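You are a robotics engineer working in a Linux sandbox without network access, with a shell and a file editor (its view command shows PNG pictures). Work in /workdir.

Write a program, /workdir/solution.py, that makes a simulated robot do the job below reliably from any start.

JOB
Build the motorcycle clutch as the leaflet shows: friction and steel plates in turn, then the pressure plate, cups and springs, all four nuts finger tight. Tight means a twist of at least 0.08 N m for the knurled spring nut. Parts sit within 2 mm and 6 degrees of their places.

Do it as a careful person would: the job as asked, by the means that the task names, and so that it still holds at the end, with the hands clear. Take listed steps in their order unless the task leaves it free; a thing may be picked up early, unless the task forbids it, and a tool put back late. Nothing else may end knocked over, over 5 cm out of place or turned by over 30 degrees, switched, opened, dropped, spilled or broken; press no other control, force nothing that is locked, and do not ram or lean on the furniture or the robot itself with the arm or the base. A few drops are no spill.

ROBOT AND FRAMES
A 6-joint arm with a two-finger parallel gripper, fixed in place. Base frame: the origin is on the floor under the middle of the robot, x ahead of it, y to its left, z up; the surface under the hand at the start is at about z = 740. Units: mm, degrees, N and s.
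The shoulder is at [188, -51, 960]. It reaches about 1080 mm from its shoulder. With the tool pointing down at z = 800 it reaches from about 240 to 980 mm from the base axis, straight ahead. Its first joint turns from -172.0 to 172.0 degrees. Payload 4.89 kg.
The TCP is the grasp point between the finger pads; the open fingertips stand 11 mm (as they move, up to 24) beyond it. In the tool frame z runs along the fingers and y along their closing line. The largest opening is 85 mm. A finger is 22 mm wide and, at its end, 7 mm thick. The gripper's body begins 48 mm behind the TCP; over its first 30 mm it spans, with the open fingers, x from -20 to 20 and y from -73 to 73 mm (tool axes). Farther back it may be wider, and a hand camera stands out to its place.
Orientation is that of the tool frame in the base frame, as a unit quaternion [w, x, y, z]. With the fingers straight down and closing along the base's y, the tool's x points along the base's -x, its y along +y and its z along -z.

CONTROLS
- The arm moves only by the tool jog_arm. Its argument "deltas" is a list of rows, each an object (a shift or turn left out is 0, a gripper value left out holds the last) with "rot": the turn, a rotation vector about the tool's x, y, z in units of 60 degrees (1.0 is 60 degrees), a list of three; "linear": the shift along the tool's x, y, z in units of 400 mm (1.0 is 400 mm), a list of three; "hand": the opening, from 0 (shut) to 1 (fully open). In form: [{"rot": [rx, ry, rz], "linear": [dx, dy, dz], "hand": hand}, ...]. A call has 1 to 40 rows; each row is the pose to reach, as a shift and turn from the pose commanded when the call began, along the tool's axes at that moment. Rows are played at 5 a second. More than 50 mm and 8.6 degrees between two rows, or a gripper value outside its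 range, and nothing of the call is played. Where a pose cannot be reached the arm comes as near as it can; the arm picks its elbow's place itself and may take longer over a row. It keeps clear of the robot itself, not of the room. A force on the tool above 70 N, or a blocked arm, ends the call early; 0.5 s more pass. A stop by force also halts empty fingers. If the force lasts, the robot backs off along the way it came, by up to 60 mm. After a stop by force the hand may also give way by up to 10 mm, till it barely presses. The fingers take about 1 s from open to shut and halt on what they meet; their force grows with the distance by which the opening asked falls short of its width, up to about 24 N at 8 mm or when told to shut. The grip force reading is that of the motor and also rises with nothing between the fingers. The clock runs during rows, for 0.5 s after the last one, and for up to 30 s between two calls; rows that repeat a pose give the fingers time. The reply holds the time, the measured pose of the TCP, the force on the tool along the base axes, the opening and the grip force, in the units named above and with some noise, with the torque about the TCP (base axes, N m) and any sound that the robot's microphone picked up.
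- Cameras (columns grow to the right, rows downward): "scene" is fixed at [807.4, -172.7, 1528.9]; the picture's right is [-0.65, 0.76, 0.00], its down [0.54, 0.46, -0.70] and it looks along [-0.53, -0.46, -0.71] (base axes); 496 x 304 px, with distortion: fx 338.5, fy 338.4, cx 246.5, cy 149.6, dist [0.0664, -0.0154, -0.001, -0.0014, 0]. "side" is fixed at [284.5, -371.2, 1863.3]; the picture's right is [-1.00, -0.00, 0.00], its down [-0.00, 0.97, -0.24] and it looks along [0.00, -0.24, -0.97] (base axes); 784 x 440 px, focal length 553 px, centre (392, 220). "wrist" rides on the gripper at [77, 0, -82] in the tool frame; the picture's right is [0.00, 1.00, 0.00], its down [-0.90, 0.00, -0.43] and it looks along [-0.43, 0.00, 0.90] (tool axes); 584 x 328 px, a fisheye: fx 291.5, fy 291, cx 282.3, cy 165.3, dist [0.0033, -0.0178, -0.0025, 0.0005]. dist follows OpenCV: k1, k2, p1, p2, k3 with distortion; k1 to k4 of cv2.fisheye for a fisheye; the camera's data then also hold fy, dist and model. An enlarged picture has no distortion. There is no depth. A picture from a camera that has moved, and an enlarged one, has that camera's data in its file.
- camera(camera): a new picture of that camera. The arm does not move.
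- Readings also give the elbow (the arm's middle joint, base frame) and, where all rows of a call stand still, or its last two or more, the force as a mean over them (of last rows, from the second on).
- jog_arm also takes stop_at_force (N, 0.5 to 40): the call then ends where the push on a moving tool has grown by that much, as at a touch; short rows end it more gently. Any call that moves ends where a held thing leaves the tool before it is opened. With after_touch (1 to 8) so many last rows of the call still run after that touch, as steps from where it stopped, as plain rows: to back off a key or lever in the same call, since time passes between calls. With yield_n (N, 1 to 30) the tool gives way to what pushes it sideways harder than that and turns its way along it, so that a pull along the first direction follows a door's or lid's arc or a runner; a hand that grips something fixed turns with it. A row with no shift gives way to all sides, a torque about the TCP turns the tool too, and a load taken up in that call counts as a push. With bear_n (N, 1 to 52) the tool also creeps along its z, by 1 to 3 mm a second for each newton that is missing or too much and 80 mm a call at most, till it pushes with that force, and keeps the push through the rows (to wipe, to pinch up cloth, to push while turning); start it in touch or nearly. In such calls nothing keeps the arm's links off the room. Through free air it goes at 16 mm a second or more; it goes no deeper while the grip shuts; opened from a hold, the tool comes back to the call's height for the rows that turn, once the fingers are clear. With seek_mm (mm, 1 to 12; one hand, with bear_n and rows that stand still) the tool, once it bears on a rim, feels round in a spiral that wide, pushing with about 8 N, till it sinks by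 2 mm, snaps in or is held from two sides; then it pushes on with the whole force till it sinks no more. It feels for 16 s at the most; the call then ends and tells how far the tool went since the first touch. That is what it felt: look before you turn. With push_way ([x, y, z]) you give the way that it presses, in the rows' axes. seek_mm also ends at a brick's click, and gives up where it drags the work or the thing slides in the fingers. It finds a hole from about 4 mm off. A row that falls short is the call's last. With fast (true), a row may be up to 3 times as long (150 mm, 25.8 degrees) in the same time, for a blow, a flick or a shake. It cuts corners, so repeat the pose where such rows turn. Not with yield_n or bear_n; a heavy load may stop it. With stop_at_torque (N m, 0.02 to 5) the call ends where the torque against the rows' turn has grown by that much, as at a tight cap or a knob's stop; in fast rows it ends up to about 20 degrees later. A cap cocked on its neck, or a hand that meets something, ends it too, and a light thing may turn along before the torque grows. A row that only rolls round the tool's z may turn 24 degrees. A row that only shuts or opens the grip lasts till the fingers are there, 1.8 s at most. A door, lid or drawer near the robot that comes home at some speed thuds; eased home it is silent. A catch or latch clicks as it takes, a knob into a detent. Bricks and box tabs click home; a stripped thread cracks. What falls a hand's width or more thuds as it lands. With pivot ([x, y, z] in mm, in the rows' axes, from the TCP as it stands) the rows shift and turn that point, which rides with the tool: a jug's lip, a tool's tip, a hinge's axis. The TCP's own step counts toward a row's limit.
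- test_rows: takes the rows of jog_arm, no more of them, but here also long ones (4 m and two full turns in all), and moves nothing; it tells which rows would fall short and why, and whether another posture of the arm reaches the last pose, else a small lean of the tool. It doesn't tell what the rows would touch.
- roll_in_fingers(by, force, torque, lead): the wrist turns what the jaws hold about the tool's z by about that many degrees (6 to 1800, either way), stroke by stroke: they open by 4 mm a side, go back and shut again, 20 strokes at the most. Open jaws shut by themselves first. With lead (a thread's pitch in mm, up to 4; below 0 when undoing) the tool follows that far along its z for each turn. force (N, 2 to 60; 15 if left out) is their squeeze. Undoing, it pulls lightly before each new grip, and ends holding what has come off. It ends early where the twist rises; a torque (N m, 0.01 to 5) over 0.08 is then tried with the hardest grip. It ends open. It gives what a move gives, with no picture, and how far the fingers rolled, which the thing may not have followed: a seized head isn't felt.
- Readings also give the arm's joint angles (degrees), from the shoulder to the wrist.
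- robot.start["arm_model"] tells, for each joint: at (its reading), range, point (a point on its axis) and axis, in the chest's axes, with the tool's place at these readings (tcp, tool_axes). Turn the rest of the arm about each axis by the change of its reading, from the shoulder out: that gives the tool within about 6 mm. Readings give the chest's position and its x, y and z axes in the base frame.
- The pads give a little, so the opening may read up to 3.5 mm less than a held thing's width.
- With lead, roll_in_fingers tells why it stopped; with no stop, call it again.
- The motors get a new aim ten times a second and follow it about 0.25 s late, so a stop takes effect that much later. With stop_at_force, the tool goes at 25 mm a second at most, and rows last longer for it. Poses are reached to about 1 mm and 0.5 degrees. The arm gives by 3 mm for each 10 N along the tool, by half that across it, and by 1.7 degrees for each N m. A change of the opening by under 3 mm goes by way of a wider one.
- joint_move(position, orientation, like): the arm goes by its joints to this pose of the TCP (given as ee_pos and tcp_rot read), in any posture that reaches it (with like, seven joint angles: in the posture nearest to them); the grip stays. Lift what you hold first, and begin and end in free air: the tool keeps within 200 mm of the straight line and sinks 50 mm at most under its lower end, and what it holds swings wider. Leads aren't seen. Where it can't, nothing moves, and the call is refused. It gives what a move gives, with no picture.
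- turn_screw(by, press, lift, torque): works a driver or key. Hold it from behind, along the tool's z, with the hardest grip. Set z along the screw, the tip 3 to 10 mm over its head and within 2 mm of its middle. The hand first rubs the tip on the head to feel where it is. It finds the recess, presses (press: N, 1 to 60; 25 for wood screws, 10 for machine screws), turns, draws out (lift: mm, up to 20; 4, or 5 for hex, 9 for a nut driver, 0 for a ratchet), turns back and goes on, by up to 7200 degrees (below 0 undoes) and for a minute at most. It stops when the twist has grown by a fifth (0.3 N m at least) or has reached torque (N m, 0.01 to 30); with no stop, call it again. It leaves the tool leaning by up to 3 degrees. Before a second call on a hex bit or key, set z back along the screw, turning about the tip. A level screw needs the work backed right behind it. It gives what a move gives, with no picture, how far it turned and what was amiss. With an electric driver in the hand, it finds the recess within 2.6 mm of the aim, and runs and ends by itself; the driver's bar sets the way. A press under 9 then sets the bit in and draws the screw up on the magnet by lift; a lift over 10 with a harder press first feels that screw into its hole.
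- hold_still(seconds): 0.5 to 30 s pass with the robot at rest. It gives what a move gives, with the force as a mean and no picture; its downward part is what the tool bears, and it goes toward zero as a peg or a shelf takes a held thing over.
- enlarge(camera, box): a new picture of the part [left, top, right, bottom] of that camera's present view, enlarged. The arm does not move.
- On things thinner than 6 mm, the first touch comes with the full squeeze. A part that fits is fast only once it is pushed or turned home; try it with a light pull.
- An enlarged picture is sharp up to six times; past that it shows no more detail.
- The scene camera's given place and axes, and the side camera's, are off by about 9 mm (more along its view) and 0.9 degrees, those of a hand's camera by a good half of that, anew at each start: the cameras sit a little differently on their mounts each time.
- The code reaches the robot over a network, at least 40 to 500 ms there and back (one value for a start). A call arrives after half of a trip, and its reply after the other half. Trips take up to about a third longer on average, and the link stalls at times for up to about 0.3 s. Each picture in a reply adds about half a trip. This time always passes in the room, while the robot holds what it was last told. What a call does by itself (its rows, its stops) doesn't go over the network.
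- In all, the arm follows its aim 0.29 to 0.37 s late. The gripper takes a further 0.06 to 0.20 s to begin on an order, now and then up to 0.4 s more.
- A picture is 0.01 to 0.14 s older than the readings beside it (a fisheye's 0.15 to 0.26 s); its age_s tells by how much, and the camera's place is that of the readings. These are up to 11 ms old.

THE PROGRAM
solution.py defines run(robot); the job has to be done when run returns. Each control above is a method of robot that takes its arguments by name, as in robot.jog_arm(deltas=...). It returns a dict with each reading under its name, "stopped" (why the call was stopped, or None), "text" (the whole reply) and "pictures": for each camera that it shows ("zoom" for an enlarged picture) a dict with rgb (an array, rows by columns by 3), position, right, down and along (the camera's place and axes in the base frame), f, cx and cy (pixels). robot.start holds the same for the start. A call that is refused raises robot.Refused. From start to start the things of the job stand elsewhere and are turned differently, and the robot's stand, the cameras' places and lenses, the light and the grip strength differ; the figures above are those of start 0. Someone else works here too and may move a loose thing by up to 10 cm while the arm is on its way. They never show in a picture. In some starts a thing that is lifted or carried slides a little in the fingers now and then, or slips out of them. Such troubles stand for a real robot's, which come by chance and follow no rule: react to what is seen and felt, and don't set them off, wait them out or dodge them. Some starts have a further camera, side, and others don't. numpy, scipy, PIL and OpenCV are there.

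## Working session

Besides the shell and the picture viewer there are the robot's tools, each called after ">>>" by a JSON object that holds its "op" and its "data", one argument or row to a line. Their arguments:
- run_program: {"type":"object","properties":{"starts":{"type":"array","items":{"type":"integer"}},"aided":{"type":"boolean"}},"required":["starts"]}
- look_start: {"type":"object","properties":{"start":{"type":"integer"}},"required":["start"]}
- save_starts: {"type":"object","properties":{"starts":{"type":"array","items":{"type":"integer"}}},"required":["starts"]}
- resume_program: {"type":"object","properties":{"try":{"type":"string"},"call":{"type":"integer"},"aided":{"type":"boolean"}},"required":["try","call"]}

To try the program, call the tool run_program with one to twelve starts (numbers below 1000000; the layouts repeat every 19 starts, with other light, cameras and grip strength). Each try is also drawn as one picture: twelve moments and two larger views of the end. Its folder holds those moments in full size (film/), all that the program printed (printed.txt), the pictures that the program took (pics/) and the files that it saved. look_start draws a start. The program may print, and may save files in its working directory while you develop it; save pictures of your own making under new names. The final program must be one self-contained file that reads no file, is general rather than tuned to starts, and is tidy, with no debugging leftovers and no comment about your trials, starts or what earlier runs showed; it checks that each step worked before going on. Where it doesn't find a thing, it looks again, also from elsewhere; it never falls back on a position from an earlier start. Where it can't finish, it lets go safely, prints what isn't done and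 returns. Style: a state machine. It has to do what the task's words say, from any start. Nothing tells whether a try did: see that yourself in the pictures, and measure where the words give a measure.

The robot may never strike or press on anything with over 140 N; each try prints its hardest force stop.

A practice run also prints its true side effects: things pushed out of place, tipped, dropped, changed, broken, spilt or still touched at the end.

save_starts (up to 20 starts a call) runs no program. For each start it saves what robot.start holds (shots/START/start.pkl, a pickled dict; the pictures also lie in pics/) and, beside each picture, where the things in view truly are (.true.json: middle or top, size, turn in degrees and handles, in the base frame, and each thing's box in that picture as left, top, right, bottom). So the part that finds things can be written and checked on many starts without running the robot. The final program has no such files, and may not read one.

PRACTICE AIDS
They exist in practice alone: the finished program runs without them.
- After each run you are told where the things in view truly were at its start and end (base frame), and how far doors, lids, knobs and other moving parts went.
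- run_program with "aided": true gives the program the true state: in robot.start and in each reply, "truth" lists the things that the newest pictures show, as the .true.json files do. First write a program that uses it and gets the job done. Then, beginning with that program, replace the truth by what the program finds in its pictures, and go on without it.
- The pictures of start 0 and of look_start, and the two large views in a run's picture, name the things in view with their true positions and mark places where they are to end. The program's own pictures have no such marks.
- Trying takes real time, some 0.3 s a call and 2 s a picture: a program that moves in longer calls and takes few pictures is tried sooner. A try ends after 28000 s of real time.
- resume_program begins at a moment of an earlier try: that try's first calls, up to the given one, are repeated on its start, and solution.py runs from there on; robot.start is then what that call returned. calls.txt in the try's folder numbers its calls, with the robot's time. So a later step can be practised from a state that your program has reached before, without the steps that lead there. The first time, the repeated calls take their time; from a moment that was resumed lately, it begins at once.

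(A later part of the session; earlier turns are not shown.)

```bash
cd /workdir; cat src/30_vision.py src/40_basket.py
```

```text
# ---------------------------------------------------------------- pictures

def camera_frame(picture):
    axes = np.stack([picture['right'], picture['down'], picture['along']], 1).astype(float)
    u, _, v = np.linalg.svd(axes)
    return pose(np.asarray(picture['position'], float), u @ v)


def lens_project(picture, points):
    """Pixels of points given in the camera's own frame."""
    x, y, z = points[..., 0], points[..., 1], points[..., 2]
    k = picture.get('dist')
    if picture.get('model') == 'fisheye':
        radius = np.maximum(np.hypot(x, y), 1e-9)
        angle = np.arctan2(radius, z)
        scale = angle * np.polyval([k[3], k[2], k[1], k[0], 1.0], angle ** 2) / radius
    else:
        scale = 1 / np.maximum(z, 1e-3)
        if k is not None:
            square = np.minimum((x * x + y * y) * scale ** 2, 1.5)
            scale = scale * (1 + k[0] * square + k[1] * square ** 2)
    return np.stack([picture['cx'] + picture['f'] * x * scale,
                     picture['cy'] + picture.get('fy', picture['f']) * y * scale], -1)


def sample(image, pixels, border=cv2.BORDER_REPLICATE):
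    pixels = np.asarray(pixels, np.float32)
    grid = pixels if pixels.ndim == 3 else pixels[None]
    values = cv2.remap(image, grid[..., 0], grid[..., 1], cv2.INTER_LINEAR, borderMode=border)
    return values if pixels.ndim == 3 else values[0]


class View:
    """A picture with its camera's pose; for the hand camera also with the tool's pose."""

    def __init__(self, picture, mount_error=None, tool=None, opening=0.0, tint=1.0):
        self.picture = picture
        self.given = camera_frame(picture)
        self.camera = self.given if mount_error is None else self.given @ mount_error
        self.tool = tool
        self.opening = opening
        balanced = np.minimum(np.asarray(picture['rgb']) * np.max(tint) / tint, 255)
        self.rgb = cv2.GaussianBlur(balanced.astype(np.float32), (0, 0), 0.7)
        self.free = self._outside_hand()
        self._fields = {}

    def _outside_hand(self):
        free = np.zeros(self.rgb.shape[:2], np.uint8)
        free[2:-2, 2:-2] = 1
        if self.tool is not None:
            for (half, inner, outer, near, far), side in itertools.product(
                    finger_boxes(self.opening), (-1, 1)):
                corners = itertools.product((-half, half + 1), (side * (inner - 0.5), side * (outer + 1)),
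                                            (near, far + 0.5))
                pixels = np.clip(self.project(apply(self.tool, list(corners))), -2e4, 2e4)
                cv2.fillConvexPoly(free, cv2.convexHull(pixels.astype(np.int32)), 0)
        return free

    @property
    def origin(self):
        return self.camera[:3, 3]

    def from_tool(self):
        """The same view with the tool frame in place of the base frame."""
        view = copy.copy(self)
        view.camera, view.tool = inverse(self.tool) @ self.camera, np.eye(4)
        return view

    def edge_field(self, blur):
        """Per pixel, the way an edge runs there (as a doubled angle), scaled by its clarity."""
        level = int(round(2 * np.log2(max(blur, 0.5))))
        if not self._fields:
            light = cv2.GaussianBlur(np.log(self.rgb + 20), (0, 0), 0.8)
            gx, gy = cv2.Sobel(light, -1, 1, 0) / 8, cv2.Sobel(light, -1, 0, 1) / 8
            size = (gx * gx + gy * gy).mean(2) + 0.02 ** 2
            self._fields[None] = (np.dstack([(gx * gx - gy * gy).mean(2), (2 * gx * gy).mean(2)])
                                  * (self.free / size)[..., None])
        if level not in self._fields:
            self._fields[level] = cv2.GaussianBlur(self._fields[None], (0, 0), 2 ** (level / 2))
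        return self._fields[level]

    def project(self, points):
        return lens_project(self.picture, (np.asarray(points, float) - self.origin) @ self.camera[:3, :3])

    def pixels_per_mm(self, point):
        return self.picture['f'] / max((point - self.origin) @ self.camera[:3, 2], 1.0)

    def sees(self, points):
        return sample(self.free, self.project(points), cv2.BORDER_CONSTANT) > 0

    def hues(self, points):
        return hues(sample(self.rgb, self.project(points)))


class Chart:
    """A view redrawn as seen from straight above a plane."""

    def __init__(self, view, frame, half, step):
        self.frame, self.step = frame, step
        self.count = int(half / step)
        ticks = np.arange(-self.count, self.count + 1) * step
        self.x, self.y = np.meshgrid(ticks, ticks)
        pixels = view.project(apply(frame, np.stack([self.x, self.y, 0 * self.x], -1)))
        shrink = step * view.pixels_per_mm(frame[:3, 3])
        source = cv2.GaussianBlur(view.rgb, (0, 0), 0.4 * shrink) if shrink > 1.5 else view.rgb
        self.rgb = sample(source, pixels)
        self.seen = sample(view.free, pixels, cv2.BORDER_CONSTANT) > 0

    def grid(self, half):
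        ticks = np.arange(-int(half / self.step), int(half / self.step) + 1) * self.step
        return np.meshgrid(ticks, ticks)


def correlate(image, kernel):
    return cv2.filter2D(image.astype(np.float32), -1, kernel.astype(np.float32),
                        borderType=cv2.BORDER_CONSTANT)


def peaks(score, floor, spacing):
    """(score, row, column) of the local maxima, best first."""
    size = 2 * int(spacing) + 1
    rows, columns = np.nonzero((score >= cv2.dilate(score, np.ones((size, size)))) & (score > floor))
    return sorted(zip(score[rows, columns].tolist(), rows, columns), reverse=True)


def shares(rgb):
    """Each channel's share of the brightness."""
    return np.moveaxis((rgb + 4) / (rgb.sum(-1, keepdims=True) + 12), -1, 0)


def hues(rgb):
    """How much redder than green and how much greener than blue, and how light."""
    red, green, blue = np.moveaxis(rgb + 4, -1, 0)
    return np.log(red / green), np.log(green / blue), green


def soft(value, low, high):
    return np.clip((value - low) / (high - low), 0, 1)


# ---------------------------------------------------------------- edge models and their fitting

def arc(radius, z, start=0.0, end=360.0, count=48):
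    """Edge samples, each a point and its tangent."""
    angle = np.radians(start + (end - start) * (np.arange(count) + 0.5) / count)
    c, s, way = np.cos(angle), np.sin(angle), np.sign(end - start)
    return np.stack([radius * c, radius * s, 0 * c + z, -s * way, c * way, 0 * c], 1)


def line(start, end, count):
    start, way = np.array(start, float), np.subtract(end, start)
    points = start + np.outer((np.arange(count) + 0.5) / count, way)
    return np.hstack([points, np.tile(way / np.linalg.norm(way), (count, 1))])


def moved(frame, edges):
    return np.hstack([apply(frame, edges[:, :3]), edges[:, 3:] @ frame[:3, :3].T])


def around(edges, count, start=0.0):
    edges = np.vstack(edges)
    return np.vstack([moved(pose(rotation=rot_z(start + 360 * k / count)), edges) for k in range(count)])


def edge_pixels(view, edges):
    """Where the edge samples lie in the picture, and their normals there."""
    pixels = view.project(edges[:, :3])
    way = view.project(edges[:, :3] + 0.1 * edges[:, 3:]) - pixels
    way /= np.maximum(np.linalg.norm(way, axis=1, keepdims=True), 1e-9)
    return pixels, np.stack([-way[:, 1], way[:, 0]], 1)


def find_edges(view, edges, reach):
    """Seeks each edge along its normal: the pixels found, the normals, and which were found."""
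    pixels, normals = edge_pixels(view, edges)
    steps = np.arange(-np.ceil(reach) - 1.5, np.ceil(reach) + 1.51, 0.5)
    across = pixels[:, None] + normals[:, None] * steps[None, :, None]
    along = (normals[:, ::-1] * [1, -1])[:, None]
    profile = sum(sample(view.rgb, across + along * offset) for offset in (-1.5, 0, 1.5)) / 3
    change, steps = profile[:, 2:] - profile[:, :-2], steps[1:-1]
    strength = np.linalg.norm(change, axis=2)
    middle = strength[:, 1:-1]
    crest = (middle >= strength[:, :-2]) & (middle >= strength[:, 2:])
    best = np.argmax(crest * np.sqrt(middle) * np.exp(-0.5 * (steps[1:-1] / reach) ** 2), 1) + 1
    rows = np.arange(len(best))
    before, top, after = (strength[rows, best + k] for k in (-1, 0, 1))
    offset = steps[best] + 0.25 * (before - after) / np.minimum(before - 2 * top + after, -1e-6)
    found = crest[rows, best - 1] & (top > 3.0 + 0.01 * profile.mean((1, 2)))
    return pixels + normals * np.where(found, offset, 0)[:, None], normals, found


def doubled(normals):
    return np.stack([normals[:, 0] ** 2 - normals[:, 1] ** 2, 2 * normals[:, 0] * normals[:, 1]], 1)


def facing_edges(view, model, frame):
    return model.edges(apply(inverse(frame), view.origin))


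def stepped_pixels(view, points, frame, steps):
    """Where points that ride on `frame` show after each of these small steps."""
    pixels = view.project(points)
    ways = [unit + 0 * points for unit in np.eye(3)]
    ways += [np.cross(np.radians(unit), points - frame[:3, 3]) for unit in np.eye(3)]
    return pixels + np.tensordot(steps, np.stack([view.project(points + way) - pixels for way in ways]), 1)


def edge_support(view, model, frame, steps, scatter):
    """How well the picture bears out the model, for each small step from `frame`; they scatter by so many mm."""
    blur = np.clip(0.25 * scatter * view.pixels_per_mm(frame[:3, 3]), 0.7, 4.0)
    edges = moved(frame, facing_edges(view, model, frame))
    edges = edges[::1 + len(edges) // 300]
    values = sample(view.edge_field(blur), stepped_pixels(view, edges[:, :3], frame, steps), cv2.BORDER_CONSTANT)
    support = values.reshape(len(steps), -1) @ doubled(edge_pixels(view, edges)[1]).ravel() / len(edges)
    if hasattr(model, 'halo'):
        halo = apply(frame, model.halo(apply(inverse(frame), view.origin)))
        support -= model.has_colour(*hues(sample(view.rgb, stepped_pixels(view, halo, frame, steps)))).mean(1)
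    return support


def sweep(view, model, frame, offsets, blur=1.0):
    """The same for shifts of any length."""
    edges = moved(frame, facing_edges(view, model, frame))
    edges = edges[::1 + len(edges) // 120]
    values = sample(view.edge_field(blur), view.project(edges[None, :, :3] + offsets[:, None]),
                    cv2.BORDER_CONSTANT)
    return values.reshape(len(offsets), -1) @ doubled(edge_pixels(view, edges)[1]).ravel() / len(edges)


def narrow(support, start, sigma, rounds, draws):
    """Seeks the best supported pose within about `sigma` (mm, degrees) of `start` by narrowing random draws."""
    random = np.random.default_rng(0)
    sigma = np.asarray(sigma, float)
    mean, spread = np.zeros(6), np.diag(sigma ** 2)
    for k in range(rounds):
        steps = random.multivariate_normal(np.zeros(6), spread, draws * (4 if k == 0 else 1))
        score = support(nudged(start, mean), steps, np.sqrt(spread[0, 0] + spread[1, 1]))
        score -= 0.002 * (((mean + steps) / sigma) ** 2).sum(1)
        best = steps[np.argsort(-score)[:min(24, draws // 4)]]
        weight = np.linspace(1, 0.1, len(best)) ** 2
        mean = mean + np.average(best, 0, weight)
        spread = 0.9 * np.cov(best.T, aweights=weight) + 0.1 * spread
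    return nudged(start, mean)


def search_pose(view, model, start, sigma):
    return narrow(lambda *trial: edge_support(view, model, *trial), start, sigma, 8, 400)


class EdgeMatch:
    """A model's visible edges, each paired with the nearest edge of a picture."""

    def __init__(self, view, model, frame, reach):
        edges = facing_edges(view, model, frame)
        seen = view.sees(apply(frame, edges[:, :3]))
        self.view, self.edges, self.in_view = view, edges[seen], seen.mean()
        self.scale = view.pixels_per_mm(frame[:3, 3])
        self.window = max(1.5, reach * max(self.scale, 2.0))
        if len(self.edges) < 12:
            self.edges = edges
        self.target, self.normals, found = find_edges(view, moved(frame, self.edges), self.window)
        self.found = found & (seen.sum() >= 12)

    def misfit(self, frame):
        return ((self.view.project(apply(frame, self.edges[:, :3])) - self.target) * self.normals).sum(1)

    def agreement(self, frame):
        return float(np.mean(self.found & (abs(self.misfit(frame)) < max(0.9, 0.3 * self.scale))))


def fit_pose(views, model, start, sigma):
    """Fits a model's pose to the views, `sigma` (mm, degrees) holding it to `start`.

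    Returns the pose and the share of the visible edges that agree with it in the last view.
    """
    frame = search_pose(views[-1], model, start, sigma)
    step = step_between(start, frame)
    prior = 1 / np.square(sigma)
    for reach in (0.9, 0.6, 0.5):
        matches = [EdgeMatch(view, model, frame, reach) for view in views]
        for _ in range(3):
            curve, pull = np.diag(prior), prior * step
            trials = [nudged(start, step + 0.01 * unit) for unit in np.eye(6)]
            for match in matches:
                error = match.misfit(frame)
                slope = np.stack([match.misfit(trial) - error for trial in trials]) / 0.01
                weight = match.found / (1 + (error / (0.6 * match.window)) ** 2) ** 2 / max(match.scale, 2.0)
                curve, pull = curve + (slope * weight) @ slope.T, pull + (slope * weight) @ error
            step = step - np.linalg.solve(curve, pull)
            frame = nudged(start, step)
    return frame, matches[-1].agreement(frame)


# ---------------------------------------------------------------- the basket (origin on the bench)

FLOOR_Z, HUB_Z, WALL_Z, STUD_Z = 32.1, 55.1, 61.6, 81.8
WALL_IN, WALL_OUT, SLOT_HALF = 65.35, 70.4, 7.35
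HUB_IN, GROOVE_R, SPLINE_R, GROOVE_HALF = 42.65, 45.45, 49.2, 5.5
BASE_HALF, BASE_Z, GEAR_R, GEAR_Z, STUD_CIRCLE = 75.0, 7.0, 80.0, 27.0, 31.0


def inside_basket(points):
    x, y, z = points[..., 0], points[..., 1], points[..., 2]
    r = np.hypot(x, y)
    aside = abs(r * np.sin(np.radians(wrap(np.degrees(np.arctan2(y, x)), 45.0))))
    skin = 0.3
    top = WALL_Z - 0.5 - 2 * np.maximum(0, np.maximum(WALL_IN + 2 - r, SLOT_HALF + 2.5 - aside))
    wall = (r > WALL_IN + skin) & (aside > SLOT_HALF + skin) & (z < top)
    spline = (r < SPLINE_R - skin) & (aside > GROOVE_HALF + skin) & (z < HUB_Z - 2.5)
    hub = (r > HUB_IN + skin) & (z < HUB_Z - skin) & ((r < GROOVE_R - skin) | spline)
    corner = STUD_CIRCLE / np.sqrt(2)
    stud = (np.hypot(abs(x) - corner, abs(y) - corner) < 3.3) & (z < STUD_Z - 1)
    return (r < WALL_OUT - skin) & (wall | (z < FLOOR_Z - skin)) | hub | stud


def unhidden(edges, eye, solid, length=110.0):
    """The edges that `solid`, a test on points, does not hide from the eye."""
    way = eye - edges[:, :3]
    way /= np.linalg.norm(way, axis=1, keepdims=True)
    marks = np.arange(0.9, length, 0.9)[None, :, None]
    return edges[~solid(edges[:, None, :3] + way[:, None] * marks).any(1)]


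class Basket:
    def __init__(self):
        outer, inner = (np.sqrt(r * r - SLOT_HALF ** 2) for r in (WALL_OUT, WALL_IN))
        spline = np.sqrt(SPLINE_R ** 2 - GROOVE_HALF ** 2)
        sector = [arc(WALL_IN, FLOOR_Z + 0.2, 8, 37, 8), arc(WALL_OUT, FLOOR_Z, -4.5, 4.5, 3),
                  arc(SPLINE_R, FLOOR_Z + 0.4, 8.5, 36.5, 6), arc(HUB_IN, HUB_Z, 0, 45, 8),
                  arc(GROOVE_R, HUB_Z, -4, 4, 2)]
        for side in (-1, 1):
            slot, groove = side * SLOT_HALF, side * GROOVE_HALF
            sector += [line((outer, slot, 35), (outer, slot, 55), 4),
                       line((inner, slot, 35), (inner, slot, 55), 4),
                       line((spline, groove, 35), (spline, groove, 51), 3),
                       line((65.5, slot, FLOOR_Z), (69, slot, FLOOR_Z), 2)]
        self.all = np.vstack([around(sector, 8), arc(5.55, 47.7, count=16),
                              around([arc(1.8, STUD_Z, count=8) + [STUD_CIRCLE, 0, 0, 0, 0, 0]], 4, 45)])

    def edges(self, eye):
        return unhidden(self.all, eye, inside_basket)


def spot_basket(view, middle, half, step):
    """Places where a dark hub stands on a blue square amid wood: (score, pose), best first."""
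    chart = Chart(view, pose([middle[0], middle[1], ROUGH_BENCH_Z + BASE_Z]), half, step)
    hub = Chart(view, pose([middle[0], middle[1], ROUGH_BENCH_Z + 45]), half, step)
    red, green, blue = shares(chart.rgb)
    light = chart.rgb.mean(2)
    x, y = chart.grid(150)
    r = np.hypot(x, y)

    def mean_over(image, zone):
        return correlate(image * chart.seen, zone) / np.maximum(correlate(chart.seen, zone), 0.3 * zone.sum())

    level = mean_over(light, (r > 110) & (r < 150)) + 1
    wood = soft(red - blue, 0.04, 0.1)
    plate = soft(blue - red, 0.0, 0.12) * soft(blue - green, 0.0, 0.06) * soft(light / level, 0.9, 0.7)
    dark = soft(mean_over(hub.rgb.mean(2), (r > 18) & (r < 42)) / level, 0.75, 0.35)
    evidence = dark * mean_over(plate, (r > 75) & (r < 103)) * mean_over(wood, (r > 105) & (r < 140)) * hub.seen
    found = []
    for _, row, column in peaks(np.maximum(evidence, 0), 0.004, 80 / step)[:5]:
        near = (np.hypot(chart.x - chart.x[row, column], chart.y - chart.y[row, column]) < 20) * dark
        best = (0.0, None)
        for yaw in np.arange(0, 90, 3.0):
            c, s, _ = heading(yaw)
            square = np.maximum(abs(x * c + y * s), abs(y * c - x * s))
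            corners = (square < BASE_HALF) & (r > GEAR_R)
            border = (square > BASE_HALF + 2) & (square < BASE_HALF + 14) & (r > GEAR_R)
            window = np.s_[max(row - len(x), 0):row + len(x), max(column - len(x), 0):column + len(x)]
            score = near[window] * correlate((plate - 0.2 * wood)[window] * chart.seen[window],
                                             corners / corners.sum() - border / border.sum())
            at = np.unravel_index(score.argmax(), score.shape)
            if score[at] > best[0]:
                place = apply(chart.frame, [chart.x[window][at], chart.y[window][at], -BASE_Z])
                best = (score[at], pose(place, rot_z(yaw)))
        if best[1] is not None:
            found.append((best[0] * np.sqrt(evidence[row, column]), best[1]))
    return sorted(found, key=lambda entry: -entry[0])


def tint_of(views, fits):
    """The camera's colour cast, from the basket's bare metal floor."""
    colours = np.vstack([sample(view.rgb, view.project(apply(fit, unhidden(
        arc(57.0, FLOOR_Z), apply(inverse(fit), view.origin), inside_basket)[:, :3])))
        for view, fit in zip(views, fits)])
    return np.median(colours / colours.mean(1, keepdims=True), 0)


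def solve_mount(views, fits, model):
    """The hand camera's mount error and the basket's pose that explain all the views."""
    start = pose(fits[0][:3, 3], rot_z(yaw_of(fits[0])))
    sets = [model.edges(apply(inverse(fit), view.origin)) for view, fit in zip(views, fits)]
    sets = [edges[view.sees(apply(fit, edges[:, :3]))] for view, fit, edges in zip(views, fits, sets)]

    def unpack(v):
        return pose(v[:3], turn(v[3:6])), nudged(start, np.r_[v[6:9], 0, 0, v[9]])

    def misfit(v):
        error, basket = unpack(v)
        parts = []
        for view, edges, (target, normals, found) in zip(views, sets, matches):
            local = apply(inverse(view.given @ error) @ basket, edges[:, :3])
            parts.append(((lens_project(view.picture, local) - target) * normals).sum(1)[found])
        return np.concatenate(parts)

    def damped(v):
        """Stray edges count less and less; a mount far from the given one always counts."""
        pixels = misfit(v) / scale
        return np.r_[v[:6] / [8, 8, 8, 1.5, 1.5, 1.5], scale * np.sign(pixels) * np.sqrt(np.log1p(pixels ** 2))]

    values = np.zeros(10)
    for scale in (10.0, 0.6, 0.5):
        matches = [find_edges(view, moved(fit, edges), 2.0) for view, fit, edges in zip(views, fits, sets)]
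        values = least_squares(damped, values).x
        error, basket = unpack(values)
        fits = [view.camera @ inverse(view.given @ error) @ basket for view in views]
    return error, basket, float(np.median(abs(misfit(values))))
```

```bash
cd /workdir; cat src/50_parts.py src/65_places.py; cat dev/rec.py
```

```text
# ---------------------------------------------------------------- the parts (origin under their middle)

def ring_points(inner, outer, z, spacing=2.5):
    radii = np.linspace(inner, outer, 1 + int(np.ceil((outer - inner) / spacing)))
    return np.vstack([arc(r, z, count=max(1, int(2 * np.pi * r / spacing)))[:, :3] for r in radii])


def tube_points(radius, low, high, spacing=2.5):
    heights = np.linspace(low, high, 1 + int(np.ceil((high - low) / spacing)))
    return np.vstack([ring_points(radius, radius, z, spacing) for z in heights])


def copies(points, count, start=0.0):
    return np.vstack([points @ rot_z(start + 360 * k / count).T for k in range(count)])


class Kind:
    """What is known of one sort of part: its shape, its colour and where the fingers hold it."""
    flips, ends_alike, lean_sink = False, False, 2.5
    sigma, seat_sigma, seat_slack = [1.5, 1.5, 2, 2, 2, 1.5], [1, 1, 4, 3, 3, 2], 1.6
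    held_sigma, held_agreement = [0.7, 0.5, 0.7, 1, 1.5, 1], 0.8

    def colour(self, view, frame):
        """The share of the part's visible skin that has its colour."""
        points = apply(frame, self.patches(apply(inverse(frame), view.origin)))
        points = points[view.sees(points)] if len(points) else points
        if len(points) < 4:
            return 0.0
        return float(np.mean(self.has_colour(*view.hues(points))))

    @staticmethod
    def has_colour(redness, yellowness, light):
        return (abs(redness) < 0.06) & (abs(yellowness) < 0.11)


class Plate(Kind):
    period, sinks = 45.0, (5.5, 4.0, 2.5, 1.0)

    def edges(self, eye):
        return self.outline

    def patches(self, eye):
        return arc(57.0, self.height, count=24)[:, :3]

    def contacts(self):
        """Per grip, the point between the pads, with y along their closing line."""
        middle = pose([0.0, self.grip_radius, self.height / 2])
        return [pose(rotation=rot_z(45 * k)) @ middle @ pose(rotation=rot_z(side))
                for k in range(8) for side in (0, 180)]


class FrictionPlate(Plate):
    name, radius, height, width, grip_radius = 'friction plate', 70.1, 4.0, 19.7, 60.0

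    def __init__(self):
        pad = [arc(63.45, 4.1, 2, 13, 3), arc(51.45, 4.0, 2, 13, 2)]
        pad += [line((53, side, 4.0), (62, side, 4.0), 2) for side in (-0.9, 0.9)]
        tab = [line((70.2, -5.5, 3.7), (70.2, 5.5, 3.7), 4)]
        tab += [line((65.0, side, 3.7), (69.6, side, 3.7), 3) for side in (-6.5, 6.5)]
        self.outline = np.vstack([around(pad, 24), around(tab, 8)])
        ends = np.array(list(itertools.product((66.0, 70.0), (-6.5, -2, 2, 6.5), [4.0])))
        self.shell = np.vstack([ring_points(50, 63.3, 4.0, 3.0), copies(ends, 8)])

    @staticmethod
    def has_colour(redness, yellowness, light):
        return (redness > 0.14) & (redness < 0.7) & (yellowness > 0.3 * redness) & (yellowness < 1.3 * redness)


class SteelPlate(Plate):
    name, radius, height, width, grip_radius = 'steel plate', 63.0, 2.3, 16.4, 54.6

    def __init__(self):
        z = self.height
        sector = [arc(63.0, z, 0, 45, 11), arc(50.15, z, 7, 38, 7), line((46.4, -4, z), (46.4, 4, z), 5)]
        sector += [line((46.8, side, z), (49.4, side, z), 3) for side in (-4.5, 4.5)]
        self.outline = around(sector, 8)
        ends = np.array(list(itertools.product([46.3], (-4.5, 0, 4.5), [2.3])))
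        self.shell = np.vstack([ring_points(50, 63, 2.3, 3.0), copies(ends, 8)])


class InPack:
    """What the hub and the wall leave in sight of a plate that lies at this height in the basket."""

    def __init__(self, kind, height):
        self.lift, self.colour = pose(height * UP), kind.colour
        self.outline = moved(self.lift, kind.outline)

    def edges(self, eye):
        return moved(inverse(self.lift), unhidden(self.outline, apply(self.lift, eye), inside_basket, 45))


class Knob:
    """The hexagon on the pressure plate."""
    outline = around([line((8.6, -4, 16.0), (8.6, 4, 16.0), 5)], 6)

    def edges(self, eye):
        foot = around([line((9.3, -4.5, 4.6), (9.3, 4.5, 4.6), 4)], 6)
        outward = np.cross(foot[:, 3:], UP)
        return np.vstack([self.outline, foot[((eye - foot[:, :3]) * outward).sum(1) > 0]])


class PressurePlate(Kind):
    name, radius, height, width = 'pressure plate', 63.0, 22.0, 18.7
    period, sinks, lean_sink, disc, knob_top = 90.0, (4.5,), 0.3, 4.6, 16.1

    def __init__(self):
        hole = arc(11.0, self.disc, count=24) + [STUD_CIRCLE, 0, 0, 0, 0, 0]
        self.outline = np.vstack([arc(62.85, self.disc, count=96), around([hole], 4, 45)])
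        self.shell = np.vstack([ring_points(12, 63, self.disc, 3.5), tube_points(10.5, 8, self.knob_top),
                                ring_points(0, 8, self.knob_top), ring_points(0, 4, self.height)])

    def edges(self, eye):
        return unhidden(self.outline, eye, lambda p: (np.hypot(p[..., 0], p[..., 1]) < 11) & (p[..., 2] < 17), 40)

    def patches(self, eye):
        return arc(50.0, self.disc, count=24)[:, :3]

    @staticmethod
    def has_colour(redness, yellowness, light):
        return (redness > 0.25) & (yellowness < 0.3 * redness)

    def contacts(self):
        return [pose([0, 0, self.disc + 6.0], rot_z(30 + 60 * k)) for k in range(6)]


class Round(Kind):
    """A part with an axis of revolution: `tubes` (inner, outer, low, high) make up its body."""
    period = 15.0
    stances = ((0, [0]), (45, range(0, 360, 90)), (90, range(0, 180, 45)))
    sigma, seat_sigma, seat_slack = [1, 1, 0.6, 0.5, 0.5, 0.1], [0.7, 0.7, 3, 0.5, 0.5, 0.1], 4.0

    def __init__(self):
        self.circles = np.vstack([arc(r, z, count=int(8 + 2.6 * r)) for r, z in self.rims])
        self.shell = np.vstack([part for inner, outer, low, high in self.tubes for part in
                                (tube_points(outer, low, high, 2.0), ring_points(0, outer, high),
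                                 ring_points(0, outer, low))])
        self.hulls = [np.vstack([arc(radius, z, count=20)[:, :3] for z in (low, high)]) for radius, low, high in self.bulk]

    def stands_out(self, redness, yellowness, light):
        """From 0 to 1, how surely a colour is this part's and not the bench's or the pressure plate's."""
        return 1.0 * self.has_colour(redness, yellowness, light)

    def solid(self, points):
        r, z = np.hypot(points[..., 0], points[..., 1]), points[..., 2]
        return np.any([(r > inner + 0.3) & (r < outer - 0.3) & (z > low + 0.2) & (z < high - 0.2)
                       for inner, outer, low, high in self.tubes], 0)

    def edges(self, eye):
        edges = [self.circles]
        off_axis = np.hypot(eye[0], eye[1])
        for radius, low, high in self.flanks:
            count = int((high - low) * off_axis / np.linalg.norm(eye) / 2)
            for side in (-1, 1) if count and off_axis > radius else ():
                foot = radius * heading(bearing(eye) + side * np.degrees(np.arccos(radius / off_axis)))
                edges.append(line(foot + low * UP, foot + high * UP, count))
        return unhidden(np.vstack(edges), eye, self.solid, 36)

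    def patches(self, eye):
        points = np.vstack([arc(r, z, count=16) for r, z in self.skin])
        return unhidden(points, eye, self.solid, 36)[:, :3]

    def holds(self, tilt):
        """Where on its axis the fingers take it at this tilt, and its width there."""
        return [(height, self.width) for height in ((self.grip_height,) if tilt < 45 else self.side_heights)]


class Cup(Round):
    name, radius, height, width, grip_height, sinks = 'cup', 13.0, 20.1, 26.0, 19.2, (4.0,)
    rest_costs = ((0, 0), (28, 50), (34, 2000), (56, 2000), (62, 340), (82, 300), (114, 360), (120, 2000), (150, 2000),
                  (156, 640), (180, 600))
    tubes = ((8.2, 10.1, 0.0, 18.9), (9.0, 13.0, 18.4, 20.1), (3.8, 10.1, 0.0, 1.7))
    bulk = ((10.1, 0.0, 18.9), (13.0, 18.4, 20.1))
    rims = ((12.95, 20.1), (9.3, 20.1), (3.8, 1.7), (10.0, 0.5), (8.0, 1.7))
    flanks = ((10.1, 1.5, 17.5),)
    skin = ((11.2, 20.1), (6.0, 1.7), (7.0, 0.0), (10.1, 6.0), (10.1, 13.0))
    stances = ((0, [0]), (45, range(0, 360, 90)), (85, range(0, 360, 45)), (135, range(0, 360, 90)), (180, [0]))

    def holds(self, tilt):
        return [(self.grip_height, self.width) if tilt < 120 else (4.0, 20.2)]

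    def stands_out(self, redness, yellowness, light):
        return soft(redness, 0.28, 0.17) * soft(yellowness, 0.16, 0.11) * (redness > -0.045) * (yellowness > -0.15)


class Spring(Round):
    name, radius, height, width, grip_height, sinks = 'spring', 7.8, 30.0, 15.6, 25.5, (4.5, 3.0)
    flips, ends_alike, seat_slack, side_heights = True, True, 7.0, (7.0, 15.0, 23.0)
    held_sigma, held_agreement = [1, 0.5, 0.3, 0.3, 0.3, 1], 0.5
    rest_costs = ((0, 0), (5, 20), (12, 100), (16, 2000), (55, 2000), (60, 360), (90, 300))
    tubes, bulk = ((5.3, 7.8, 1.0, 29.0),), ((7.8, 0.2, 29.8),)
    rims = ((7.7, 28.5), (5.4, 28.5), (7.6, 1.5), (5.4, 1.5))
    flanks = ((7.5, 2.0, 28.0),)
    skin = ((6.6, 29.0), (6.6, 1.0), (7.7, 22.0), (7.7, 15.0), (7.7, 8.0))

    def halo(self, eye):
        """Points just outside the outline. No coil shows there, which tells an end from the coils next to it."""
        side = bearing(eye)
        near, far = (0.0, self.height) if eye[2] > self.height / 2 else (self.height, 0.0)
        return np.vstack([arc(8.2, near, side - 70, side + 70, 12), arc(8.2, far, side + 110, side + 250, 12)])[:, :3]

    @staticmethod
    def has_colour(redness, yellowness, light):
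        return (redness < -0.08) & (yellowness > 0.14)


class SpringTop(Spring):
    """What shows of a spring that stands in its cup."""
    rims, flanks, skin = Spring.rims[:2], ((7.5, 19.0, 28.0),), ((6.6, 29.0),)


class Nut(Round):
    """Its two ends look nearly alike, but the thread takes with only one of them down."""
    name, radius, height, width, grip_height, sinks, lean_sink = 'nut', 9.2, 12.2, 18.4, 8.8, (5.5,), 0.5
    rest_costs = ((0, 0), (35, 70), (42, 2000), (70, 2000), (75, 340), (90, 300), (105, 420), (110, 2000),
                  (138, 2000), (145, 670), (180, 600))
    ends_alike, seat_sigma, seat_slack = True, [0.3, 0.3, 3, 0.3, 0.3, 0.1], 2.6
    tubes = ((3.3, 9.2, 1.0, 11.2), (3.6, 8.5, 0.0, 12.2))
    bulk = ((9.2, 1.0, 11.2), (8.5, 0.0, 12.2))
    rims = ((8.5, 12.2), (3.7, 12.2), (8.9, 0.6), (3.7, 0.0))
    flanks = ((9.15, 1.5, 10.7),)
    skin = ((6.0, 12.2), (6.0, 0.0), (9.2, 6.0))

    def holds(self, tilt):
        return [(np.interp(tilt, (0, 180), (self.grip_height, self.height - self.grip_height)), self.width)]

    @staticmethod
    def has_colour(redness, yellowness, light):
        return (redness > -0.06) & (yellowness > np.where(light > 225, 0.04, 0.36))

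    def stands_out(self, redness, yellowness, light):
        return (redness > -0.06) * soft(yellowness, 0.31, 0.39)


FRICTION, STEEL, PRESSURE = FrictionPlate(), SteelPlate(), PressurePlate()
CUP, SPRING, NUT = Cup(), Spring(), Nut()
BASKET, KNOB, SPRING_TOP = Basket(), Knob(), SpringTop()


# ---------------------------------------------------------------- where parts go

STEPS = [FRICTION, STEEL] * 3 + [FRICTION, PRESSURE] + [CUP] * 4 + [SPRING] * 4 + [NUT] * 4
STUDS = copies(np.array([[STUD_CIRCLE, 0.0, 0.0]]), 4, 45)
PACK_Z = FLOOR_Z + sum(kind.height for kind in STEPS[:7])
LID_Z = PACK_Z + PRESSURE.disc
SEAT_Z = {PRESSURE: PACK_Z, CUP: LID_Z - 18.4, SPRING: LID_Z - 16.7, NUT: STUD_Z - 1.0}
LEDGE_Z = {FRICTION: WALL_Z, STEEL: WALL_Z, PRESSURE: LID_Z - 1.0, CUP: LID_Z, SPRING: LID_Z + 1.7, NUT: 0.0}
ENTRY_Z = {PRESSURE: WALL_Z + 3, CUP: STUD_Z + 2, SPRING: STUD_Z + 2, NUT: STUD_Z + 3}
HOVER_Z = {PRESSURE: PACK_Z + 1.5, CUP: LID_Z + 1.0, SPRING: SEAT_Z[SPRING] + 1.5}
NUT_TRAVEL = 5.3


def turns_of(kind, places):
    """The places, each in all the turns that look alike, as options that cost nothing."""
    return [(0.0, place @ pose(rotation=rot_z(angle))) for place in places for angle in np.arange(0, 360, kind.period)]


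def seats_for(bench, kind):
    """The places in the clutch that are open to the next part of this kind."""
    if isinstance(kind, Plate):
        return [bench.frame @ pose([0, 0, FLOOR_Z + sum(part.kind.height for part in bench.seated)])]
    if kind is PRESSURE:
        return [bench.frame @ pose(SEAT_Z[kind] * UP)]
    seats = [bench.frame @ pose(stud + SEAT_Z[kind] * UP) for stud in STUDS]
    if kind is CUP:
        holes = apply(bench.seated[STEPS.index(PRESSURE)].frame, STUDS)
        seats = [shifted(seat, (min(holes, key=lambda hole: span(hole, seat[:3, 3])) - seat[:3, 3]) * [0.9, 0.9, 0])
                 for seat in seats]
    if kind is SPRING:
        cups = [part.middle for part in bench.seated if part.kind is CUP]
        seats = [shifted(seat, (min(cups, key=lambda cup: span(cup, seat[:3, 3])) - seat[:3, 3]) * [0.4, 0.4, 0])
                 for seat in seats]
    return [seat for seat in seats
            if not any(part.kind is kind and span(part.middle, seat[:3, 3]) < 10 for part in bench.seated)]


def elbow_room(bench, part, spot):
    """How far from the other loose parts this one would be at that spot."""
    return min([span(spot, other.middle) - other.kind.radius for other in bench.loose if other is not part],
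               default=np.inf) - part.kind.radius


def resting_options(bench, part, held, width):
    """(cost, pose) for putting a part down on a free piece of the bench, to take it again with a better grip."""
    if not isinstance(part.kind, Round):
        return turns_of(part.kind, [place for place in bench.vacated if elbow_room(bench, part, place[:3, 3]) > 12])
    spots = sorted((bench.at(x, y) for x in range(-60, 61, 20) for y in range(125, 226, 20)),
                   key=lambda spot: -min(40, elbow_room(bench, part, spot)) + 0.05 * span(spot, bench.at(0, 160)))[:6]
    spots += [spot for spot in (bench.at(x, y, MAT_Z) for x in (-275, 275) for y in (20, 100, 180))
              if np.linalg.norm(bench.rails - spot, axis=1).min(initial=np.inf) > 35]
    gaps = [elbow_room(bench, part, spot) for spot in spots]
    ways = sorted(zip(*ways_to_rest(part.kind, held, width)), key=lambda way: way[0])
    return [(cost + 3 * max(0, 25 - gap), pose(spot, rot_z(yaw)) @ frame) for cost, frame in ways[:4] if cost < 1000
            for spot, gap in zip(spots, gaps) if gap > 8 for yaw in range(0, 360, 20)]


def leads_on(bench, kind, place, tool):
    """Whether a part put down there can be taken with a grip that brings it nearer to going in."""
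    if isinstance(kind, Round):
        place = grounded(kind, nearest_stance(kind, place), lowest(kind, place))
    tilt = tilt_of(place)
    if tilt < 3:
        return plan_grip(bench, Part(kind, place), tool, lambda grip: grip.square, 69) is not None
    return plan_grip(bench, Part(kind, place), tool, dearest=290 if tilt < 135 else 590) is not None


def plan_release(bench, options, held, width, tool, ledge):
    """Yields places, each with the tool's pose for letting go there of a part that sits at `held`, best first.

    The fingertips stay above the ledge, and the part slides the rest of the way.
    """
    if not options:
        return
    costs, places = map(np.array, zip(*options))
    frames = places @ inverse(held)
    boxes = hand_boxes(width + 2 * RELEASE_SLACK, width)
    drops = np.maximum(0, ledge + 1.2 - placed(frames, box_corners(boxes))[..., 2].min(1))
    frames[:, 2, 3] += drops
    reach = np.minimum(reach_margin(frames), reach_margin(pose(60 * UP) @ frames))
    costs += travel_cost(arm_coordinates(frames), arm_coordinates(tool)) + 0.5 * np.maximum(0, 30 - reach) + 3 * drops
    queue = sorted((costs[k], False, k) for k in np.nonzero((reach >= 0) & (frames[:, 2, 2] < -0.55))[0])
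    while queue:
        cost, checked, k = heapq.heappop(queue)
        if checked:
            yield places[k], frames[k]
            continue
        points = bench.obstacles(places[k][:3, 3], 130)
        gap = hand_gap(bench, frames[k], boxes, points[points[:, 2] > ledge + 0.5])
        if gap > 1.0:
            heapq.heappush(queue, (cost + 2 * max(0, 5 - gap) ** 2, True, k))


def first_that_leads_on(bench, kind, plans):
    """The first of these plans after which the work can go on; failing that, the very first."""
    tried = []
    for place, tool in itertools.islice(plans, 200):
        if len(tried) < 12 and not any(span(place[:3, 3], other[:3, 3]) < 25 and place[:3, 2] @ other[:3, 2] > 0.8
                                       for other, _ in tried):
            if leads_on(bench, kind, place, tool):
                return place, tool
            tried.append((place, tool))
    return tried[0] if tried else None


# ---- development recorder (not part of the final program)
import pickle as _pickle, time as _time, os as _os
_LOG = []; _TAG = ['']; _TRUTH = [None]; _CALLS = [0]; _JOB = [None]
def desc(f): return '(%.1f %.1f %.1f y%.1f t%.1f)' % (*f[:3, 3], yaw_of(f), tilt_of(f))
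np.set_printoptions(precision=2, suppress=True, linewidth=220)
_picture = Arm.picture
def _rec_picture(self, point, radius):
    v = _picture(self, point, radius)
    p = dict(v.picture); p['rgb'] = cv2.imencode('.png', np.asarray(p['rgb']))[1]
    J = _JOB[0]
    with open('views.pkl', 'ab') as f:
        _pickle.dump(dict(picture=p, error=self.mount_error, tool=v.tool, opening=v.opening, point=np.array(point), radius=radius, tint=self.tint,
                          tag=_TAG[0], t=self.reply['time_s'], n=len(_LOG), truth=_TRUTH[0], state=_freeze(J)), f)
    v.n = len(_LOG); _LOG.append(1)
    return v
Arm.picture = _rec_picture
def _fp(p): return None if p is None else dict({k: v for k, v in vars(p).items() if k not in ('kind', 'view', 'last_seen')}, kind=p.kind.name)
def _freeze(J):
    B = J.bench
    if B is None: return None
    plain = lambda o: {k: v for k, v in vars(o).items() if isinstance(v, (int, float, np.ndarray, type(None), np.floating, np.integer)) and k not in ('shell', 'corners')}
    return dict(bench=plain(B), loose=[_fp(p) for p in B.loose], seated=[_fp(p) for p in B.seated], rails=B.rails, vacated=B.vacated[:],
                job=plain(J), part=_fp(J.part), grip=None if J.grip is None else dict(vars(J.grip)))
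def _tp(d):
    if d is None: return None
    K = {k.name: k for k in (FRICTION, STEEL, PRESSURE, CUP, SPRING, NUT)}
    p = Part(K[d['kind']], d['frame']); vars(p).update({k: v for k, v in d.items() if k != 'kind'}); return p
def _thaw(J, S):
    J.bench = Bench(S['bench']['frame']); vars(J.bench).update(S['bench'])
    J.bench.loose = [_tp(d) for d in S['loose']]; J.bench.seated = [_tp(d) for d in S['seated']]; J.bench.rails = S['rails']; J.bench.vacated = S['vacated']
    vars(J).update(S['job']); J.part = _tp(S['part']); J.surveyed = True
    if J.part is not None: J.part = next((p for p in J.bench.loose if np.allclose(p.frame, J.part.frame)), J.part)
    if S['grip']: J.grip = Grip.__new__(Grip); vars(J.grip).update(S['grip'])
class _Cap(BaseException): pass
_CAP = 1300; _WALL = 6000; _T0 = _time.time()
class _Counted:
    def __init__(self, robot): self.robot = robot; self.start = robot.start; self.Refused = robot.Refused
    def __getattr__(self, name):
        f = getattr(self.robot, name)
        def call(**k):
            _CALLS[0] += 1
            if _CALLS[0] > _CAP or _time.time() - _T0 > _WALL: raise _Cap()
            r = f(**k)
            if r.get('truth') is not None: _TRUTH[0] = r['truth']
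            with open('trace.txt', 'a') as t:
                t.write('%d %s %s %s\n' % (_CALLS[0], _TAG[0], name, ' '.join('%s=%s' % (q, r.get(q)) for q in ('time_s', 'ee_pos', 'contact_force', 'ft_torque', 'grip_width', 'stopped') if r.get(q) is not None)))
            return r
        return call
_fit = fit_pose
def fit_pose(views, model, start, sigma):
    f, a = _fit(views, model, start, sigma)
    import sys
    who = sys._getframe(1).f_code.co_name
    if who not in ('confirm', 'seen_in', 'calibrate'):
        print('    fit', who, 'v%s' % getattr(views[-1], 'n', '?'), 'd', f[:3, 3] - start[:3, 3], turn_vector(f[:3, :3] @ start[:3, :3].T).round(1), 'a%.2f' % a)
    return f, a
def _wrap_state(name):
    f = getattr(Job, name)
    def state(self):
        _TAG[1:] = [_TAG[0]]; _TAG[0] = name; A = self.arm; B = self.bench
        with open('states.pkl', 'ab') as o:
            _pickle.dump(dict(call=_CALLS[0], name=name, S=_freeze(self), lens={k: (np.zeros(np.shape(v), np.uint8) if k == 'rgb' else v) for k, v in A.lens.items()} if name == 'find_basket' or not _os.path.exists('lens.ok') else None,
                              arm=dict(aim=A.aim, opening=A.opening, mounts=A.mounts, mount_error=A.mount_error, tint=A.tint)), o)
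        open('lens.ok', 'w').close()
        info = ''
        if name == 'inspect': info = '#%d %s %s' % (len(B.seated), self.part.kind.name, desc(inverse(B.frame) @ self.part.frame))
        if name == 'examine': info = '%s %s' % (self.part.kind.name, apply(inverse(B.frame), self.part.middle).round())
        if name == 'set_aside': info = 'lean %.0f to %s' % (180 - tilt_of(self.release), desc(inverse(B.frame) @ self.place))
        if name == 'pick': info = 'lean %.0f sq %d open %.1f low %d' % (180 - tilt_of(self.part.frame @ self.grip.tool), self.grip.square, self.grip.opening, self.grip.low)
        if name == 'choose' and _TAG[1] == 'survey': info = ' '.join('%s%s' % (p.kind.name[:3], apply(inverse(B.frame), p.middle)[:2].round().astype(int).tolist()) for p in B.loose)
        if name not in ('choose', 'plan') or info: print('[c%d t%.0f] %s %s' % (_CALLS[0], A.reply['time_s'], name, info))
        if _STOP and _STOP(self, name): return None
        return f(self)
    state.__name__ = name
    setattr(Job, name, state)
_STOP = None; _RESUME = None
for _n in [n for n in vars(Job) if n in ('find_basket calibrate survey search choose inspect examine plan pick carry set_aside insert tighten check recover retreat review give_up rub_home grip_nut_again turn_over drag').split()]: _wrap_state(_n)
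def run(robot):
    robot = _Counted(robot)
    if _RESUME:
        folder, call, first = _RESUME
        with open('/workdir/runs/%s/states.pkl' % folder, 'rb') as o:
            all_ = []
            while True:
                try: all_.append(_pickle.load(o))
                except EOFError: break
        d = [d for d in all_ if d['call'] == call and (first is None or d['name'] == first)][0]
        robot.start = dict(robot.start, pictures={'wrist': all_[0]['lens']})
        J = Job(robot); _thaw(J, d['S']); vars(J.arm).update(d['arm']); _CALLS[0] = call
        J.find_basket = getattr(J, d['name'])
    else:
        J = Job(robot)
    _JOB[0] = J
    try: J.run()
    except _Cap: print('CAPPED')
    print('END t%.0f seated %d cpu %.0f wall %.0f' % (J.arm.reply['time_s'], len(J.bench.seated) if J.bench else -1, _time.process_time(), _time.time() - _T0))

_SUMMARY = []
_print = print
_log = open('log.txt', 'w')
def print(*a):
    t = ' '.join(str(x) for x in a)
    _log.write(t + '\n'); _log.flush()
    if t[:1] not in '[ {': _print('c%d' % _CALLS[0], t[:150])
```

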